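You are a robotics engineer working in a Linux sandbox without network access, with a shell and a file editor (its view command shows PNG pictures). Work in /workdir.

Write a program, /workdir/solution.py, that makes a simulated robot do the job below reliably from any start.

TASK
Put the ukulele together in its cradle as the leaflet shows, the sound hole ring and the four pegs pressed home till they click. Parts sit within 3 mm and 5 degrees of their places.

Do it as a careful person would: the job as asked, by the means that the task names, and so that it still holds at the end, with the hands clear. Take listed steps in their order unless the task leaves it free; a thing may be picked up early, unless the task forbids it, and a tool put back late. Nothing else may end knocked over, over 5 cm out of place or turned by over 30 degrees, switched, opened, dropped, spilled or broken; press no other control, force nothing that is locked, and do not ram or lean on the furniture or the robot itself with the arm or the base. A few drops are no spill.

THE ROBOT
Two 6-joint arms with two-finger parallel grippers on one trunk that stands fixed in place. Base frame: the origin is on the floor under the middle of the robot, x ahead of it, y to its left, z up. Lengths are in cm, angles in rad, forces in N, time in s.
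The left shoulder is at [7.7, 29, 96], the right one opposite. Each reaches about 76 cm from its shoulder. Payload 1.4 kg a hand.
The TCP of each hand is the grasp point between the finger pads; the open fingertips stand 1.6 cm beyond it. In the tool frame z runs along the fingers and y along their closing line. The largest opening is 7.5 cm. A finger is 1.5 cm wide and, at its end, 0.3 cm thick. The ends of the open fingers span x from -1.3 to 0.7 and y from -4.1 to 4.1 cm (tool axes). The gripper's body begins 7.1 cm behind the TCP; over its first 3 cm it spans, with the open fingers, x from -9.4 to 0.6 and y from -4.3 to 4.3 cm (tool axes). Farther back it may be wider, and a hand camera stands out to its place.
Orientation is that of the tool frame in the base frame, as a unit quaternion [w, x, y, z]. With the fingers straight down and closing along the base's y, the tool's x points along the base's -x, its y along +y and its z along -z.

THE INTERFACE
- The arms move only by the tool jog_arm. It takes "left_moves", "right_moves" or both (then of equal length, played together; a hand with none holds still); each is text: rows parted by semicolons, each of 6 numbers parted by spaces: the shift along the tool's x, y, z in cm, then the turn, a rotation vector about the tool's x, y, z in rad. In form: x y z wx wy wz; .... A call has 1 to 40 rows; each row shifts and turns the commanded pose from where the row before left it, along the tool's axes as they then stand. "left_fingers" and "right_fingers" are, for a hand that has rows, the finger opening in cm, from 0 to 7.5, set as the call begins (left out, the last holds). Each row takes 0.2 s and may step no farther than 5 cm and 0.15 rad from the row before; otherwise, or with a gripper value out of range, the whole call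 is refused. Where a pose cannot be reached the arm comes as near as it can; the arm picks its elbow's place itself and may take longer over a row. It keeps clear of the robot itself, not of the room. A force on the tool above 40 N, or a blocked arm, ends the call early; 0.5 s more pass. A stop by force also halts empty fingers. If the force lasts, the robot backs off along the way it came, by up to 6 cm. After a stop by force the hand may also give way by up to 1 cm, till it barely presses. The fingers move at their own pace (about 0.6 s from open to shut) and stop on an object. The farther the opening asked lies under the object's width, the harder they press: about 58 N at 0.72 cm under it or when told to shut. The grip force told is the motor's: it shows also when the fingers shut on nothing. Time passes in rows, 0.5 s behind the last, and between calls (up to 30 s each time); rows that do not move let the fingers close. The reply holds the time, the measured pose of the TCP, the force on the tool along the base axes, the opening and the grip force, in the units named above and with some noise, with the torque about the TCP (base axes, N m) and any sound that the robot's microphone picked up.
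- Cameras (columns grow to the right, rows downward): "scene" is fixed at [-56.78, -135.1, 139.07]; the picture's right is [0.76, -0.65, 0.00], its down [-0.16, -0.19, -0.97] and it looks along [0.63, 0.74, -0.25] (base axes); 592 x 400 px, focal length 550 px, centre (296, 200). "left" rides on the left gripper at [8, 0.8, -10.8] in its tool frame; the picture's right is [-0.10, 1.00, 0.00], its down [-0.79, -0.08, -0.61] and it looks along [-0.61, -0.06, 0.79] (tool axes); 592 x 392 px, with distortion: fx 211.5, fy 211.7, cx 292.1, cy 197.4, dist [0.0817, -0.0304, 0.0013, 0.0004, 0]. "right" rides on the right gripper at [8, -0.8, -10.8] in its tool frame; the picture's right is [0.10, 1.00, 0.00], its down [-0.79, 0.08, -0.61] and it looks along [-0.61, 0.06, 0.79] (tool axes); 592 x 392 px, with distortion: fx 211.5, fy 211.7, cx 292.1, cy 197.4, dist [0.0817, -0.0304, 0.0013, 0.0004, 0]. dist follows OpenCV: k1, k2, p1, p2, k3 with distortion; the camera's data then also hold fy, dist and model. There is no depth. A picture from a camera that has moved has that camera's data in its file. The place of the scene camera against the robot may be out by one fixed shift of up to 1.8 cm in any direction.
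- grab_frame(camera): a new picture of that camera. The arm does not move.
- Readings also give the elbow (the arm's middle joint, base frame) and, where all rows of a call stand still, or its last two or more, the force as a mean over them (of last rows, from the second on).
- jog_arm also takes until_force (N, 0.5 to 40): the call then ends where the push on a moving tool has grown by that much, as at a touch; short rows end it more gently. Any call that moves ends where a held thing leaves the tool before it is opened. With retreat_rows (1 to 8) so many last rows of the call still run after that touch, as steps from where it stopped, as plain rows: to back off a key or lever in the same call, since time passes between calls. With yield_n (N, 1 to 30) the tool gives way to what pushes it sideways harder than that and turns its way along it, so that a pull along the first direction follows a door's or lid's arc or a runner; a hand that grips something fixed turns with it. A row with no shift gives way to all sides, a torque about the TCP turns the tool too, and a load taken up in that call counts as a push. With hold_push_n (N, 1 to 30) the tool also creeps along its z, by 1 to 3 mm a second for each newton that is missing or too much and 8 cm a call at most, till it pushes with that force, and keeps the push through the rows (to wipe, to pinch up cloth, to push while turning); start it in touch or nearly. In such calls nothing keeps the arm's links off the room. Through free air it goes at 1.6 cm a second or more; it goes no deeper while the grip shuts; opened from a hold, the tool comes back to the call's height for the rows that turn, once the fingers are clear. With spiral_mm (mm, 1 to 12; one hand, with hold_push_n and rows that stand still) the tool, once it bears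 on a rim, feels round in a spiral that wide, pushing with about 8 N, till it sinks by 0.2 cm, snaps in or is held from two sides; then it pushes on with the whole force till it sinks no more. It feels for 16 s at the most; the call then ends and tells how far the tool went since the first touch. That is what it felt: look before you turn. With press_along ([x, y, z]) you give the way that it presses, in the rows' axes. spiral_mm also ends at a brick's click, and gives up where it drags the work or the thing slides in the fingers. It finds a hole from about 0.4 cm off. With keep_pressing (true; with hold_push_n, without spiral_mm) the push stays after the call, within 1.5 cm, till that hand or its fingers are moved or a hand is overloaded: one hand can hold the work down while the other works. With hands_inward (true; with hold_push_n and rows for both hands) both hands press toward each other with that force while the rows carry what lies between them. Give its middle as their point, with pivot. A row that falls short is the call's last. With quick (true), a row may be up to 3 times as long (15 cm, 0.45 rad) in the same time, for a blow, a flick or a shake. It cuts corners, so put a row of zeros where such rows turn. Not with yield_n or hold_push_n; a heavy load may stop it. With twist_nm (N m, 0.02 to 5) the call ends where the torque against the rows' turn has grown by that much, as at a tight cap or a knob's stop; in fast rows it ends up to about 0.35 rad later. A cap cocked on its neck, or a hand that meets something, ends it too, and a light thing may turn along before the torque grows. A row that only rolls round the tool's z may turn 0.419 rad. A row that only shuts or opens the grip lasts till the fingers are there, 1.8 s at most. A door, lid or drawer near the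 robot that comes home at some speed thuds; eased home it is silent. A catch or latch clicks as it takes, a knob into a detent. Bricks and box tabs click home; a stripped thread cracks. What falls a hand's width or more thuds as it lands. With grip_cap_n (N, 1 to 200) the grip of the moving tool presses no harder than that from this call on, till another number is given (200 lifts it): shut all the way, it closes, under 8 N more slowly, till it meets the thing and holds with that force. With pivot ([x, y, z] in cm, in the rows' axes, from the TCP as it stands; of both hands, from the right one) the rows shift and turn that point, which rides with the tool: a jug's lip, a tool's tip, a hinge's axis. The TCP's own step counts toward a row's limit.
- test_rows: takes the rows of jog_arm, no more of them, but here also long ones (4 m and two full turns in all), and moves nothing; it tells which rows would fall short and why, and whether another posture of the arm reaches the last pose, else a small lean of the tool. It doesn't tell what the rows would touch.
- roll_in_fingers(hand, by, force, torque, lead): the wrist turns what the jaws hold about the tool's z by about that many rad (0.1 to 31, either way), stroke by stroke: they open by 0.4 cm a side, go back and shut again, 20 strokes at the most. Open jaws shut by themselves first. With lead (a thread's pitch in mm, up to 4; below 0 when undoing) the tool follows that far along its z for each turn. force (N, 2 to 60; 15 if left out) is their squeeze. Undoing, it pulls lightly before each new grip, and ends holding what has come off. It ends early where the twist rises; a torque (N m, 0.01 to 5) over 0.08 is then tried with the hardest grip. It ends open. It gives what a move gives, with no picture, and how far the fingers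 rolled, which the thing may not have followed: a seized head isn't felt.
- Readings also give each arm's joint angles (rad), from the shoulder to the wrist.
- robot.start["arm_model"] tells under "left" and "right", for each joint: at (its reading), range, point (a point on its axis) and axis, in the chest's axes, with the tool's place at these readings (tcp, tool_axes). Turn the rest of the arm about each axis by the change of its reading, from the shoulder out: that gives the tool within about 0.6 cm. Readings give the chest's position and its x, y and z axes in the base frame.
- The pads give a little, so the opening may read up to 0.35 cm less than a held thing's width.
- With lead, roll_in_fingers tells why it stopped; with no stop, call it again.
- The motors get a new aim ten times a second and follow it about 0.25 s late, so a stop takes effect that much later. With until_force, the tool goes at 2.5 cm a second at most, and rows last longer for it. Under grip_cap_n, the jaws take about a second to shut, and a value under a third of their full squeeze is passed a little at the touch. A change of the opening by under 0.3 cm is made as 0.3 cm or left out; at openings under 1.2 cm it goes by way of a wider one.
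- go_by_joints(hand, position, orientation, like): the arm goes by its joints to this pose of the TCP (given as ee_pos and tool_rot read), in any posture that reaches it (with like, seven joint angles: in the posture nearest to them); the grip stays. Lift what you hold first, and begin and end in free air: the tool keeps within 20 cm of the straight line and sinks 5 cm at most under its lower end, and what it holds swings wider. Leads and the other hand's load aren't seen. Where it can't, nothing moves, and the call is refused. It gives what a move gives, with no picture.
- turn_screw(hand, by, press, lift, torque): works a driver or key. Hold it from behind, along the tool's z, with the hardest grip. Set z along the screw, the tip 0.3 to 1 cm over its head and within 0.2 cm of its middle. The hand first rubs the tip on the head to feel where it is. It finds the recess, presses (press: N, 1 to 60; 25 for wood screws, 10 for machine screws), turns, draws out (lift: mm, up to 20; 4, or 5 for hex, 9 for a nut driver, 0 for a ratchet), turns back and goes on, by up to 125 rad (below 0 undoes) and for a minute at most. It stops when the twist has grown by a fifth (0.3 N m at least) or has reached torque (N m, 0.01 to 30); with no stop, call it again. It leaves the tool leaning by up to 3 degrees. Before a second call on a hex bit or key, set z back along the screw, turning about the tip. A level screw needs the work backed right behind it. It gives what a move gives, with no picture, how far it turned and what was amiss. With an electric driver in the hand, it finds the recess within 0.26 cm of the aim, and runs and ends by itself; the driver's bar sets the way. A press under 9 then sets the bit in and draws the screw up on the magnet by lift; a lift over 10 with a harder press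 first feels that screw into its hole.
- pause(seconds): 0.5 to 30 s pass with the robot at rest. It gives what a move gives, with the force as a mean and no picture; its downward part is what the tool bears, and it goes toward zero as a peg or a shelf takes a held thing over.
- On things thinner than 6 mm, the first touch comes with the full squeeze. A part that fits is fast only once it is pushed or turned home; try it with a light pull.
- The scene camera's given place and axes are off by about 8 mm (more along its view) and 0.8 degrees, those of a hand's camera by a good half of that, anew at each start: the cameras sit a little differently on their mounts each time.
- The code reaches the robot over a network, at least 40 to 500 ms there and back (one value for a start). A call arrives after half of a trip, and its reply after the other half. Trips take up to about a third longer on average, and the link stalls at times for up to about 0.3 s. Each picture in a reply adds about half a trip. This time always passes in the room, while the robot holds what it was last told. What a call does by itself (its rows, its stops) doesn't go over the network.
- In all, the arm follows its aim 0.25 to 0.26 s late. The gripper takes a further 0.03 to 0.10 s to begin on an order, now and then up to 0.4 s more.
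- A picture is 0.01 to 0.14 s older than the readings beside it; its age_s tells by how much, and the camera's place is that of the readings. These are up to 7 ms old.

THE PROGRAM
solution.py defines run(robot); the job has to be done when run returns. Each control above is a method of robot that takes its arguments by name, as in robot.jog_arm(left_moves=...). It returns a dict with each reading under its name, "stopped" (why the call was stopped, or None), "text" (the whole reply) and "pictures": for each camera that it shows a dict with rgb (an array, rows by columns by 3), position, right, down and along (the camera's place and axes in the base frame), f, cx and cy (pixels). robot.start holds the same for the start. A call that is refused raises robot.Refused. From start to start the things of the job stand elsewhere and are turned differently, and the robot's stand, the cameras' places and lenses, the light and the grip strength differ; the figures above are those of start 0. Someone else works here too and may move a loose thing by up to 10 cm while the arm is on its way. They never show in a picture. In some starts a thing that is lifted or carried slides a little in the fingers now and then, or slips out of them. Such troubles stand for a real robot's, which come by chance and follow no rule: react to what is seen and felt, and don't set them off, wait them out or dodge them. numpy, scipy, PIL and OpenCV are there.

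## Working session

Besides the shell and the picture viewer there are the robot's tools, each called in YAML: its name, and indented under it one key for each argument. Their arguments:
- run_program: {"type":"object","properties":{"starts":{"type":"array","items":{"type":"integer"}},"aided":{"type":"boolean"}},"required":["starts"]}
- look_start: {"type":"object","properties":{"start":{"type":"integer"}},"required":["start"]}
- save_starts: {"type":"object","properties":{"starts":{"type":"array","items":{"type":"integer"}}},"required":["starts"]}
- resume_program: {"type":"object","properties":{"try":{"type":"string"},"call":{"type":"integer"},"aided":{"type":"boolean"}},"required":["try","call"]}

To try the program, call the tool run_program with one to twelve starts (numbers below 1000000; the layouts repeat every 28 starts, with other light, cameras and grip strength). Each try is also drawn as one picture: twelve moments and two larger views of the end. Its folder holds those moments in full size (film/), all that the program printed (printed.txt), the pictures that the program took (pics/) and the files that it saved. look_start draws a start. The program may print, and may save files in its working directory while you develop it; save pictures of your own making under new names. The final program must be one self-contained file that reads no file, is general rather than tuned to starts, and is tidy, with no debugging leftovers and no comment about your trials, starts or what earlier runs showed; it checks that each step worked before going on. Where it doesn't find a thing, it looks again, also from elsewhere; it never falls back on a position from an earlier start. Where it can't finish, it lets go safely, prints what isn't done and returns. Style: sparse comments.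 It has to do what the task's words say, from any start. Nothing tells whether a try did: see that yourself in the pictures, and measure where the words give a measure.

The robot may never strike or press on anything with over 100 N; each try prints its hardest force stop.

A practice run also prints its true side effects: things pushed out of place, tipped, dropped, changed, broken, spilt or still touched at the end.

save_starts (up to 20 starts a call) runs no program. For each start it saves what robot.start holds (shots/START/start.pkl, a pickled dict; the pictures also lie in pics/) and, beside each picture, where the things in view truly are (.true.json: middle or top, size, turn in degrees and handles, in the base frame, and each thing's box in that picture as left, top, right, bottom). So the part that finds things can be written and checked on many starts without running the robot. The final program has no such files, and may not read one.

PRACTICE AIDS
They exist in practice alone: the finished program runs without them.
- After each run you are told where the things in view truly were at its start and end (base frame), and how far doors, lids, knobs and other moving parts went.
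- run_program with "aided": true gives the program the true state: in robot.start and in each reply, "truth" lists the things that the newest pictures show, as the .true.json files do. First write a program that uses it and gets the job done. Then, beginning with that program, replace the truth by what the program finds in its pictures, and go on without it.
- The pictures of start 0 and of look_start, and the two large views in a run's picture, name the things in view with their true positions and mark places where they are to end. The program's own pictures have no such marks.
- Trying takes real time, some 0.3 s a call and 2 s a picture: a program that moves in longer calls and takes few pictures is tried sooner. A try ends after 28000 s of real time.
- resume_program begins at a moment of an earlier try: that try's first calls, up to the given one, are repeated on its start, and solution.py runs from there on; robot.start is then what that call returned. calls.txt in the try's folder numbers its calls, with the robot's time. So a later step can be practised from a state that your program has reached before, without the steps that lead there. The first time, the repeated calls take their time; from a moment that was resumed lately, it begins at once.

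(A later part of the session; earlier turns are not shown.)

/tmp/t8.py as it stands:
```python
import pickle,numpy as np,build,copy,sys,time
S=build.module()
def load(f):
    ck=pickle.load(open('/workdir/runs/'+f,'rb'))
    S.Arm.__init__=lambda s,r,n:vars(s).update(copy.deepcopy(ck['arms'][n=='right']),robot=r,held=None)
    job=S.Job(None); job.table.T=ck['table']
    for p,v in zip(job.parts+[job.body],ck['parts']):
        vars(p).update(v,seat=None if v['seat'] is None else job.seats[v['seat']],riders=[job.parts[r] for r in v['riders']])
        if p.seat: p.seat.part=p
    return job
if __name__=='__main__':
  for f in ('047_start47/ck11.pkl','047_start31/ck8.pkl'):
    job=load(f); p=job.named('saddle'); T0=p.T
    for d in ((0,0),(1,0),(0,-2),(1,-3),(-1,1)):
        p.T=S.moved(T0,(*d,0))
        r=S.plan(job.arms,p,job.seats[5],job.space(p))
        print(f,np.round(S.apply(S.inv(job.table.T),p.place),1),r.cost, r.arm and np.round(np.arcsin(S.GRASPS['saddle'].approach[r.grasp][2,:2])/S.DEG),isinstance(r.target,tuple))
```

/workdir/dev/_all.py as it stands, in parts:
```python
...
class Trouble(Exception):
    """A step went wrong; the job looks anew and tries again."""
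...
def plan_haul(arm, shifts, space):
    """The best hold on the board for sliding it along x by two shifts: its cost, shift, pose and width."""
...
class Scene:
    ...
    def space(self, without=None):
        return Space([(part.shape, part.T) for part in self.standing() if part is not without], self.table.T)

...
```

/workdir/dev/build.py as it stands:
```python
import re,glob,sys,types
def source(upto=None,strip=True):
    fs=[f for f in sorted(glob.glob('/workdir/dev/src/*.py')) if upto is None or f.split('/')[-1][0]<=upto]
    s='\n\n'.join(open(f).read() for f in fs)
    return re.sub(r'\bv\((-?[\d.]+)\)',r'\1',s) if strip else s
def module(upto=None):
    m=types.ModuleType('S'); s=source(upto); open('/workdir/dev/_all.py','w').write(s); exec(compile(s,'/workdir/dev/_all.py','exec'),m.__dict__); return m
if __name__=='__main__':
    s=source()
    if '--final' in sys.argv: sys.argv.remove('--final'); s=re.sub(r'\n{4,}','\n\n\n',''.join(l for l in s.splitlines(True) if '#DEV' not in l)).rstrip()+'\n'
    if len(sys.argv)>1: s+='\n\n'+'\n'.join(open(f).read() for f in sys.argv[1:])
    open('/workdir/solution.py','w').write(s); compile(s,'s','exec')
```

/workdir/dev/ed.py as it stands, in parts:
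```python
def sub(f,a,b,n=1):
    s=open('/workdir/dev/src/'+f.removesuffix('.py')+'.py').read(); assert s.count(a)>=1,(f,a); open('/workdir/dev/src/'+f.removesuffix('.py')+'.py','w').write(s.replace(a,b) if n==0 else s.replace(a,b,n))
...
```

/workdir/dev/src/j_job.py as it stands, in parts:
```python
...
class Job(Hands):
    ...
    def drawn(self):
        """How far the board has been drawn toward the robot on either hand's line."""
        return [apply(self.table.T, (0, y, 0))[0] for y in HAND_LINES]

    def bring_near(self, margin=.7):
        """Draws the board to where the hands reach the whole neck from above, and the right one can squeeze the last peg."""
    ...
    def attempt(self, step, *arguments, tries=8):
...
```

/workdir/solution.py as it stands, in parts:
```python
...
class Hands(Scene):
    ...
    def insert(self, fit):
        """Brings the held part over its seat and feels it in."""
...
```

```bash
cd /workdir/dev; cat src/h_scene.py
```

```text
# ---------------------------------------------------------------- the scene

PARK = ((22, 42, 99), 30, 0)
SEARCHED = ((4, 21), (-10, 22), (-15, -5), (-13, -24), (11, 13), (-5, -46), (3, -25), (12, 0), (-24, 5), (2, -48), (-24, -30), (0, 0))


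def poses_of(bodies):
    return {body: (body.T, body.cov) for body in bodies}


def restore(poses):
    for body, (T, cov) in poses.items():
        body.move_to(T)
        body.cov = cov


class Scene:
    """What is known of the kit, and the moves that serve to see it."""

    def __init__(self, robot):
        self.robot, self.arms = robot, [Arm(robot, name) for name in SIDES]
        self.arms[0].partner, self.arms[1].partner = self.arms[::-1]
        self.body = Part('body')
        self.body.found = True
        self.fixtures = [Thing(name, shape, mute=name in ('table', 'rails')) for name, shape in FIXTURES.items()] + [self.body]
        self.parts = [Part(kind) for kind in ('neck', 'fretboard', 'ring', 'bridge', 'peg', 'peg', 'peg', 'peg', 'nut', 'saddle')]
        self.table, self.neck = self.named('table'), self.named('neck')
        self.seats = seats_of(self.body, self.neck, self.named('bridge'))
        self.views, self.random = [], np.random.default_rng(0)

    def named(self, name):
        return next(thing for thing in self.fixtures + self.parts if thing.name == name)

    def standing(self):
        return [part for part in self.parts if part.found and not part.riding]

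    def things(self, arm):
        return self.fixtures + self.standing() + ([arm.held] if arm.held else []) + hand_things(arm.opening)

    def space(self, without=None):
        return Space([(part.shape, part.T) for part in self.standing() if part is not without], self.table.T)

    def picture(self, arm):
        view = View(self.robot.grab_frame(camera=arm.name)['pictures'][arm.name], arm.T, arm.mount)
        view.cov, view.opening = arm.doubt()[1] + spread(.1, .2), arm.opening
        dump(self, arm, view) #DEV
        return view

    def station(self, arm, place, heading, lean):
        """Goes to a pose given in the base frame, well above the table."""
        arm.swing(backward(arm.side, pose(np.multiply(place, (1, arm.side, 1)), leaning(heading * arm.side * DEG, lean * DEG))), 7.5)

    def locate(self, arm):
        """Finds the camera's place on the hand and the board's place before the arm."""
        for place, lean in (((40, 25, 97), 16), ((36, 18, 102), 10), ((42, 32, 104), 8), ((34, 26, 96), 24)):
            self.station(arm, place, 0, lean)
            view, hand = self.picture(arm), hand_things(arm.opening)
            start, cov = view.T, view.cov
            fingers, mounts, view.mount = hand_things(arm.opening, False), [], np.eye(4)
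            for x, z in itertools.product((-.4, .4), (-1.3, 0, 1.3)):
                view.T, view.cov = arm.mount @ pose((0, x, z)), spread(.5, .25)
                mounts.append((agreement(view.fit(fingers, [view], (16, 10, 6, 3, 2)), fingers)[0], view.T))
            share, view.mount = max(mounts, key=lambda mount: mount[0])
            log('mount', share, gap(arm.mount, view.mount)) #DEV
            for seed in range(3 * (share > .75)):
                view.T, view.cov = start, cov
                align_by_colour(view, hand, seed)
                view.cov = spread(1.5, 3)
                view.fit(self.fixtures + hand, [view], (16, 10))
                view.cov = spread(1., 2)
                if agreement(view.fit(self.fixtures + hand, [view], (10, 6, 3)), self.fixtures)[0] > .6:
                    arm.mount = view.mount
                    arm.learn(view.T, view.cov)
                    arm.mismatches = 0
                    self.views.append(view)
                    log('located', arm.name, arm.errors[:3], arm.errors[3:9] / DEG) #DEV
                    return
        raise Trouble('the board was not found')

    def park(self, arm):
        T = arm.pose_at(backward(arm.side, pose(np.multiply(PARK[0], (1, arm.side, 1)), leaning(PARK[1] * arm.side * DEG, 0))))
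        if norm(gap(arm.T, T)[:3]) > 3:
            self.travel(arm, T, alone=False)

    @staticmethod
    def raised(arm, T, height, room):
        """Joint angles for a pose above T, drawn toward the shoulder or away from it as the reach and the room demand."""
        inward = unit((shoulder(arm.side) + arm.errors[:3] - T[:3, 3]) * (1, 1, 0))
        poses = np.array([moved(T, height * (Z + share * inward)) for share in (0, .15, .3, .6, -.3, -.6)])
        options = arm.joints(poses)
        return options[np.argmax(np.minimum(leeway(options), .1) + .14 * (room(poses) > 0))]

    def travel(self, arm, T, opening=None, alone=True):
        """Takes the hand to a pose, over whatever lies between; to be alone, it sends the other one aside."""
        if alone:
            self.park(arm.partner)
        space, goal = self.space(), arm.joints(T)
        load = apply(arm.held.T, arm.held.shape.points) if arm.held else np.zeros((0, 3))
        room_at, best = lambda poses: space.room(arm, moved(poses, -1.2 * Z), max(arm.opening, opening or 0), load), None
        for up, down in sorted(itertools.product((0, 3, 6, 10, 15), repeat=2), key=sum):
            stops = [self.raised(arm, arm.T, up, room_at), self.raised(arm, T, down, room_at)]
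            poses = np.array([arm.pose_at(q) for q in np.linspace(*stops, 4 + int(abs(stops[1] - stops[0]).max() / .06))])
            room = room_at(poses).min()
            if leeway(stops[1]) > -.05 and (leeway(stops[0]) > -.05 or not up) and (best is None or room > best[0]):
                best = room, up, down, stops
                if room == len(MARGINS):
                    break
        if best is None or best[0] < 1:
            raise Trouble('there is no free way for the %s hand' % arm.name)
        _, up, down, stops = best
        log('travel', arm.name, best[:3], T[:3, 3]) #DEV
        if up:
            arm.line(arm.pose_at(stops[0]), 2.5)
        arm.swing(stops[1] if down else goal, opening)
        if down:
            arm.line(T, 2.)

    def match(self, view, things, free):
        """Fits a view and the free parts; where that is poor, again with a wider reach or with the neck swung in its joint."""
        only = self.fixtures + [thing for part in free for thing in part.group()]
        before, swinging, best = poses_of([view, *free]), self.neck.seat and self.neck in free, (-1,)
        for reaches, swing in [((12, 6, 3, 2), 0), ((24, 16, 10, 6, 3, 2), 0)] + [((12, 6, 3, 2), a) for a in (-1.2, 1.2, -2.4, 2.4) if swinging]:
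            restore(before)
            self.neck.move_to(self.neck.T @ pose(turn=rot(swing * DEG * Z)))
            view.cov = view.cov * (reaches[0] / 12) ** 3
            result = view.fit(things, [view, *free], reaches, only)
            share, count = agreement(result, {*self.fixtures, *(part for part in free if not part.riding and result[part][0] > .5)})
            share = (share * count + .6 * 8) / (count + 8)  # a picture of the bare table neither agrees nor disagrees
            score = min(share, result[self.neck][0] if swinging and result[self.neck][1] > 40 else 1)
            if score > best[0] + .04:
                best = score, share, result, poses_of(before)
            if score > .55:
                break
        restore(best[3])
        return best[1:3]

    def look(self, arm, *focus):
        """Takes a picture and corrects the arm's pose and the near parts' by it; the parts in focus have to show."""
        view, things = self.picture(arm), self.things(arm)
        riders = [rider for part in [self.body, *self.parts] for rider in part.riders]
        free = [part for part in [self.body, *self.parts] if part in things and part not in riders and
                (part in focus or part.riding or view.range_of(part) < 30)]
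        for part in free:
            part.expect(part in focus)
        before = poses_of([view, *free])
        share, result = self.match(view, things, free)
        log('look', arm.name, share, gap(before[view][0], view.T) * (1, 1, 1, 57, 57, 57), *['%s %.2f %d' % (p.name, *result[p]) for p in free]) #DEV
        if share < .45:
            restore(before)
            snap(view, things) #DEV
            arm.mismatches += 1
            raise Trouble('a picture does not match the scene')
        arm.mismatches = 0
        arm.learn(view.T, view.cov)
        self.views = self.views[-5:] + [view]
        if arm.held: log('  held', gap(before[arm.held][0], arm.held.T) * (1, 1, 1, 57, 57, 57), apply(arm.T @ arm.held.T, arm.held.middle), np.arcsin((arm.T @ arm.held.T)[2, :2]) / DEG, truth(arm.held)) #DEV
        for part in free:
            if part is not self.body and not part.seat and result[part][0] < (.35 if part.masked else .7) and result[part][1] > 12:
                self.refit(view, things, part, *result[part], *before[part])
        snap(view, things) #DEV
        for part in focus:
            if not part.found:
                raise Trouble('the %s is not where it was' % part.name)
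        return view

    def refit(self, view, things, part, share, count, T, cov):
        """Tries wider for a part that fits badly, and gives it up if it is clearly gone."""
        best = share, part.T, part.cov
        part.move_to(T)
        part.cov = cov + part.slide(.4, 16) if part.riding else cov
        if not part.riding:
            part.loosen(.4, 6 if part.name not in ('neck', 'fretboard') else 2)
        starts = [(T @ step(d), part.cov) for d in (np.zeros(6), *self.random.multivariate_normal(np.zeros(6), part.cov, 7))]
        starts += [(H, spread(.1, 4)) for H in HOLDERS['peg'] if part.name == 'peg' and not part.riding and norm(gap(H, T)[:3]) < 1]
        if part.name in STRIPS and not part.riding and T[2, 2] > .9 and T[2, 3] < .3:
            for side in (-1, 1):
                part.T = T @ turned_about(side * part.shape.high[1] * Y, rot(-side * np.pi / 2 * X))
                starts.append((part.T, part.doubt((.3, .3, .03), (.3, .3, 6))))
        for start, part.cov in starts:
            part.move_to(start)
            share, seen = view.fit(things, [part], (10, 6, 3, 2), part.group())[part]
            if part.riding:
                share = share * min(seen / count, 1) - norm(gap(T, part.T)[3:]) / (80 * DEG) - norm(part.place - apply(T, part.middle)) / 6
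            if share > best[0] + .08:
                best = share, part.T, part.cov
        share, T, part.cov = best
        part.move_to(T)
        there, shown = presence(view, things, part)
        log('  refit', part.name, share, there, shown) #DEV
        if shown > .3 and (share < .35 or share < .55 and there < .4):
            self.lose(part)

    def lose(self, part):
        part.last_seen = next((apply(arm.T, part.place) for arm in self.arms if arm.held is part), part.place)
        part.found, self.views = False, self.views[-1:]

    def face(self, part, view):
        """Turns a part that looks much alike from both sides round, if the picture speaks for that."""
        things, T, options = self.fixtures + self.standing() + hand_things(view.opening), part.T, []
        for turn in HALF_TURNS[:2]:
            part.T, part.cov = T @ turn, part.doubt(.1, 1)
            share = view.fit(things, [part], (3, 2), [part])[part][0]
            options.append((share + min(presence(view, things, part)[0], 1), part.T))
        log('  face', options[0][0], options[1][0]) #DEV
        part.T = options[int(options[1][0] > options[0][0] + .08)][1]

    def guesses(self, part, view, known):
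        """Poses that a missing part may have, with the height of what it would lie on: in its holders, hanging from its hole, by colour."""
        yield [(T, None) for T in HOLDERS.get(part.name, []) if all(norm(T[:3, 3] - other.T[:3, 3]) > 1 for other in self.standing())]
        holes = [seat for seat in self.seats if seat.kind == part.name == 'peg' and part.handled and not seat.part]
        yield [(seat.T @ turned_about(-4.3 * X, rot(-a * DEG * Y)) @ pose(-3.8 * X), TOP) for seat in holes[:1] for a in (14, 26, 38)]
        heights = self.space().heights
        for floors in [(0, TABLE_Z)] + [(TOP, TOP + .56)] * (part.handled and part.name != 'neck'):
            evidence, found = unexplained(view, known, part.name in THIN and floors[0] == 0), []
            for floor, turn in itertools.product(floors, RESTING[part.name]):
                allowed = lambda plan: ~kept_out(plan, self.table.T) & ((floor <= 0) | (abs(heights[cells(plan)] - floor) < .35))
                found += [(T, floor) for T in candidates(view, evidence, part.shape, turn, floor, allowed, 4)]
            yield found

    def spot(self, part, view):
        """The best pose that one picture offers for a missing part: its score, the pose, its covariance and flatness."""
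        known, best = self.fixtures + self.standing() + hand_things(view.opening), (0,)
        for guesses in self.guesses(part, view, known):
            for part.T, floor in guesses:
                level = part.floor()
                if floor in (0, TABLE_Z) and level not in (floor, None):
                    continue
                part.flat, part.cov = floor is None or level == floor and part.name not in ('neck', 'peg'), part.doubt(.03, .3)
                part.loosen(*((.1, 1) if floor is None else (.6, 3 if part.name in ('neck', 'fretboard') else 9)))
                share, count = view.fit(known + [part], [part], (4, 2) if floor is None else (10, 6, 3, 2), [part], 2)[part]
                there, shown = presence(view, known + [part], part)
                score = share * min(there / .75, 1) * min(shown / .6, 1) * min(count / 25, 1) * min(42 / view.range_of(part), 1) ** .5
                mimicked = there < .7 if floor is None else norm(part.place[:2] - (0, SOUND_HOLE_Y)) < 2.4  # by its holder or by the ring
                if kept_out(part.place[:2], self.table.T, 1.3 * (part.name in THIN)) or part.name == 'saddle' and mimicked:
                    score = 0
                if score > best[0] and not any(norm(part.place - place) < 1.5 for place in part.not_at):
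                    best = score, part.T, part.cov, part.flat
            if best[0] > .75:
                break
        return best

    def viewpoint(self, point, nearest, along):
        """An arm and a pose from which its camera has a free and near view of a point, from above or along a direction."""
        space, options = self.space(), []
        for arm in self.arms:
            heading = np.arctan2(*(point - shoulder(arm.side) - arm.errors[:3])[1::-1])
            draws = self.random.uniform((-.6, -.15, .15, nearest), (.6, .9, .62, 44), (400, 4))
            turns = np.array([leaning(heading + a, lean) for a, lean, _, _ in draws])
            rays = (turns @ rot(-draws[:, 2:3] * Y))[..., 2]
            poses = np.array([pose(point - d * ray - R @ arm.mount[:3, 3], R) for R, ray, d in zip(turns, rays, draws[:, 3])])
            sight = point - rays[:, None] * np.arange(1.5, 16, .5)[:, None]
            able = (leeway(arm.joints(poses)) > .1) & (space.room(arm, moved(poses, -2.5 * Z), 7.5) == len(MARGINS))
            cost = draws[:, 3] + rays @ (14 * Z if along is None else -45 * along) + 30 * (sight[..., 2] < space.heights[cells(sight)]).any(1) + 5 * abs(draws[:, 0])
            cost += 6 * (norm(arm.T[:3, 3] - poses[:, :3, 3]) > 30) + 12 * (norm(arm.T[:3, 3] - poses[:, :3, 3]) < 5)
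            options += [(c, arm, T) for c, T in zip(cost[able], poses[able])]
        if not options:
            raise Trouble('a place cannot be looked at')
        return min(options, key=lambda option: option[0])[1:]

    def look_at(self, point, *focus, nearest=19, along=None):
        arm, T = self.viewpoint(np.array(point, float), nearest, along)
        self.travel(arm, T, 7.5)
        return self.look(arm, *focus)

    def glance(self, point):
        try:
            return [self.look_at(point)]
        except Trouble:
            if any(arm.mismatches > 1 for arm in self.arms):
                raise
            return []

    def find(self, part, looks=40):
        """Seeks a part in the latest pictures, then in new ones from all over the board.

        A weak find, and a thin part outside its holder, count only if a second picture shows the same.
        """
        places = [np.r_[place, 0] if place[0] < 10 else apply(self.table.T, (*place, 0)) for place in SEARCHED]
        homes = [apply(T, part.middle) for T in HOLDERS.get(part.name, [])]
        if part.last_seen is not None:
            places = sorted(places + [part.last_seen], key=lambda place: norm(place - part.last_seen))
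        part.not_at, suspect, views = part.not_at[-2:], None, self.views
        for k in range(looks):
            score, *found = max([(0,)] + [self.spot(part, view) for view in views], key=lambda result: result[0])
            middle = apply(found[0], part.middle) if score > .45 else None
            log('find', part.name, score, middle) #DEV
            again = suspect is not None and middle is not None and norm(middle - suspect) < 1.5
            plain = part.name not in THIN or middle is not None and any(norm(middle - home) < .5 for home in homes)
            if score > .6 and again or score > .72 and plain:
                part.found, (part.T, part.cov, part.flat) = True, found
                return True
            if suspect is not None:
                part.not_at.append(suspect)
            if k % 14 == 13:
                part.not_at = []
            suspect = None if again else middle
            if suspect is None:
                places.append(places.pop(0))
            views = self.glance(places[-1] if suspect is None else suspect)
        return False


SNAPS = [0] #DEV
DUMPS = [] #DEV
def dump(job, arm, view): #DEV
    DUMPS.append(dict(arm=arm.name, snap=SNAPS[0] + 1, T=view.T, cov=view.cov, mount=view.mount, opening=view.opening, table=job.table.T, parts=[(p.T, p.cov, p.found, p.riding, p.flat, p.seat and job.seats.index(p.seat)) for p in job.parts + [job.body]], truth=TRUTH.get('now'))) #DEV
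def snap(view, things): #DEV
    import sys; sys.path.insert(0, '/workdir/dev'); import viz #DEV
    SNAPS[0] += 1; cv2.imwrite('o%03d.jpg' % SNAPS[0], viz.overlay(None, view, things, 2, spacing=3)); log('  snap', SNAPS[0]) #DEV
```

```bash
cd /workdir/dev; export PYTHONPATH=.:/tmp:$PYTHONPATH; cat > /tmp/e2.py <<'E'
from ed import sub
sub('j_job','''                if all(seat.part for seat in self.seats[:8]) and not self.seats[-1].part:
                    with contextlib.suppress(Trouble):
                        self.attempt(self.bring_near, 2, tries=2)
                    self.attempt(self.recover)
''','')
sub('j_job','''        for _ in range(8):
            try:
                for seat in self.seats:
''','''        for k in range(8):
            try:
                if k % 2 and all(seat.part for seat in self.seats[:8]) and not self.seats[-1].part:
                    self.attempt(self.bring_near, 2, tries=2)
                for seat in self.seats:
''')
sub('j_job','''except (Trouble, self.robot.Refused) as trouble:''','''except (Trouble, ValueError, self.robot.Refused) as trouble:''')
E
python /tmp/e2.py; cat > /tmp/t47.py <<'E'
from t8 import *
np.set_printoptions(precision=2,suppress=True,linewidth=200)
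import itertools,glob
S.log=lambda *a:None
for run in ('051_start45','051_start37','051_start38','051_start69','051_start54','051_start56','051_start43','051_start51','045_start22','049_start74','046_start42','049_start35','049_start36','049_start44','050_start31','048_start47','050_start34'):
  for ck,margin in (('ck1',.7),('ck11',2)):
    try: job=load(run+'/%s.pkl'%ck)
    except Exception as e: continue
    job.clear_away=lambda *a:None
    def haul(shifts):
        print(run,ck,np.array(shifts),np.array(job.drawn()),[np.round(S.plan_haul(a,shifts,job.space())[0],1) for a in job.arms]); raise S.Trouble()
    job.haul=haul
    try: job.bring_near(margin); print(run,ck,'no haul',np.array(job.drawn()))
    except S.Trouble: pass
E
python /tmp/t47.py; sed -n 141,150p src/b_shapes.py
```

```text
051_start45 ck1 [-3.5 -9. ] [0. 0.] [np.float64(4.7), np.float64(5.2)]
051_start45 ck11 [ 0. -2.] [4.2  7.83] [np.float64(4.4), np.float64(3.4)]
051_start37 ck1 [ -4.5 -10. ] [0. 0.] [np.float64(4.7), np.float64(5.2)]
051_start37 ck11 [ 0. -2.] [4.82 8.89] [np.float64(4.4), np.float64(3.4)]
051_start38 ck1 [-12.  -17.5] [0. 0.] [np.float64(4.8), np.float64(5.2)]
051_start38 ck11 [ 0.  -1.5] [11.92 16.34] [np.float64(4.4), np.float64(3.5)]
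051_start69 ck1 [ 0. -3.] [0. 0.] [np.float64(4.7), np.float64(5.2)]
051_start69 ck11 [ 0.  -1.5] [0.24 1.89] [np.float64(4.4), np.float64(3.4)]
051_start54 ck1 [-10.  -15.5] [0. 0.] [np.float64(4.8), np.float64(5.2)]
051_start54 ck11 [ 0.  -2.5] [10.31 13.84] [np.float64(4.4), np.float64(3.6)]
051_start56 ck1 [-11.5 -17. ] [0. 0.] [np.float64(4.7), np.float64(5.2)]
051_start56 ck11 [ 0. -2.] [10.83 15.56] [np.float64(4.4), np.float64(3.4)]
051_start43 ck1 [ -6.5 -12. ] [0. 0.] [np.float64(4.7), np.float64(5.2)]
051_start43 ck11 [ 0. -2.] [ 6.67 10.77] [np.float64(4.4), np.float64(3.4)]
051_start51 ck1 [ -8.  -13.5] [0. 0.] [np.float64(4.7), np.float64(5.2)]
051_start51 ck11 no haul [ 8.17 12.6 ]
045_start22 ck1 [-14. -21.] [0. 0.] [np.float64(4.6), np.float64(5.5)]
045_start22 ck11 no haul [14.57 20.71]
049_start74 ck1 [-14.  -20.5] [0. 0.] [np.float64(4.7), np.float64(5.2)]
049_start74 ck11 [ 0.  -1.5] [15.4  20.13] [np.float64(4.4), np.float64(inf)]
046_start42 ck1 [-14.  -20.5] [0. 0.] [np.float64(4.6), np.float64(5.8)]
046_start42 ck11 [ 0. -2.] [15.27 19.52] [np.float64(4.4), np.float64(3.4)]
049_start35 ck1 [-11.5 -17. ] [0. 0.] [np.float64(4.7), np.float64(5.2)]
049_start35 ck11 [ 0. -2.] [11.35 15.8 ] [np.float64(4.4), np.float64(6.2)]
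049_start36 ck1 [ -6.5 -12. ] [0. 0.] [np.float64(4.7), np.float64(5.2)]
049_start36 ck11 [ 0. -2.] [ 6.82 10.81] [np.float64(4.4), np.float64(3.4)]
049_start44 ck1 [ -9.5 -15. ] [0. 0.] [np.float64(4.7), np.float64(5.2)]
049_start44 ck11 no haul [ 9.76 14.38]
050_start31 ck1 [ -8.  -13.5] [0. 0.] [np.float64(4.7), np.float64(5.2)]
048_start47 ck1 [-4.  -9.5] [0. 0.] [np.float64(4.7), np.float64(5.2)]
050_start34 ck1 [ -7.5 -13. ] [0. 0.] [np.float64(4.7), np.float64(5.2)]
def table_shape():
    return Shape().box(-29, 50, -90, 60, TABLE_Z - 3, TABLE_Z, TABLE).done()


def body_shape():
    side = rounded(np.array([
        (.5, v(11.84)), (2, v(11.74)), (3.6, v(11.41)), (5, v(10.77)), (v(6.34), 9.8), (v(7.35), 8.4), (v(7.82), 6.8),
        (v(7.98), 5.2), (v(7.63), 3.5), (v(7.05), 1.8), (v(6.25), 0), (v(5.39), -1.4), (v(5.1), -2.7), (v(5.49), -4.2),
        (v(5.79), -6), (v(6.13), -7.8), (v(5.81), -9.2), (v(5.2), -10.4), (4.1, v(-11.36)), (2.8, v(-11.9)), (2, -12)]))
    s = Shape().prism(mirrored(side), 0, TOP - NECK_DEPTH, WOOD)
```

```bash
cd /workdir/dev; export PYTHONPATH=.:/tmp:$PYTHONPATH; cp -r src src_052; python build.py --final; python /tmp/unused.py; wc ../solution.py; grep -n "log(\|truth\|snap(\|SKIP\|checkpoint\|open(\|dump" ../solution.py; python -c "
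import sys; sys.path.insert(0,'/workdir'); import solution; print('ok')"
```

```text
unused def run 2502
unused local candidates 926 {'total'}
attr unread []
165
  2510  16629 129244 ../solution.py
353:    return np.stack([np.log(r + g + b), (r - b) / (r + b), (r - g) / (r + g)], -1)
891:        light = np.uint8(np.log(cv2.GaussianBlur(view.rgb.sum(2), (0, 0), .5) + 18) * 38)
965:    wanted, found = (np.log((c + 25) / (behind[shown] + 25)) for c in (colour[shown], seen[shown] / gain))
ok
```

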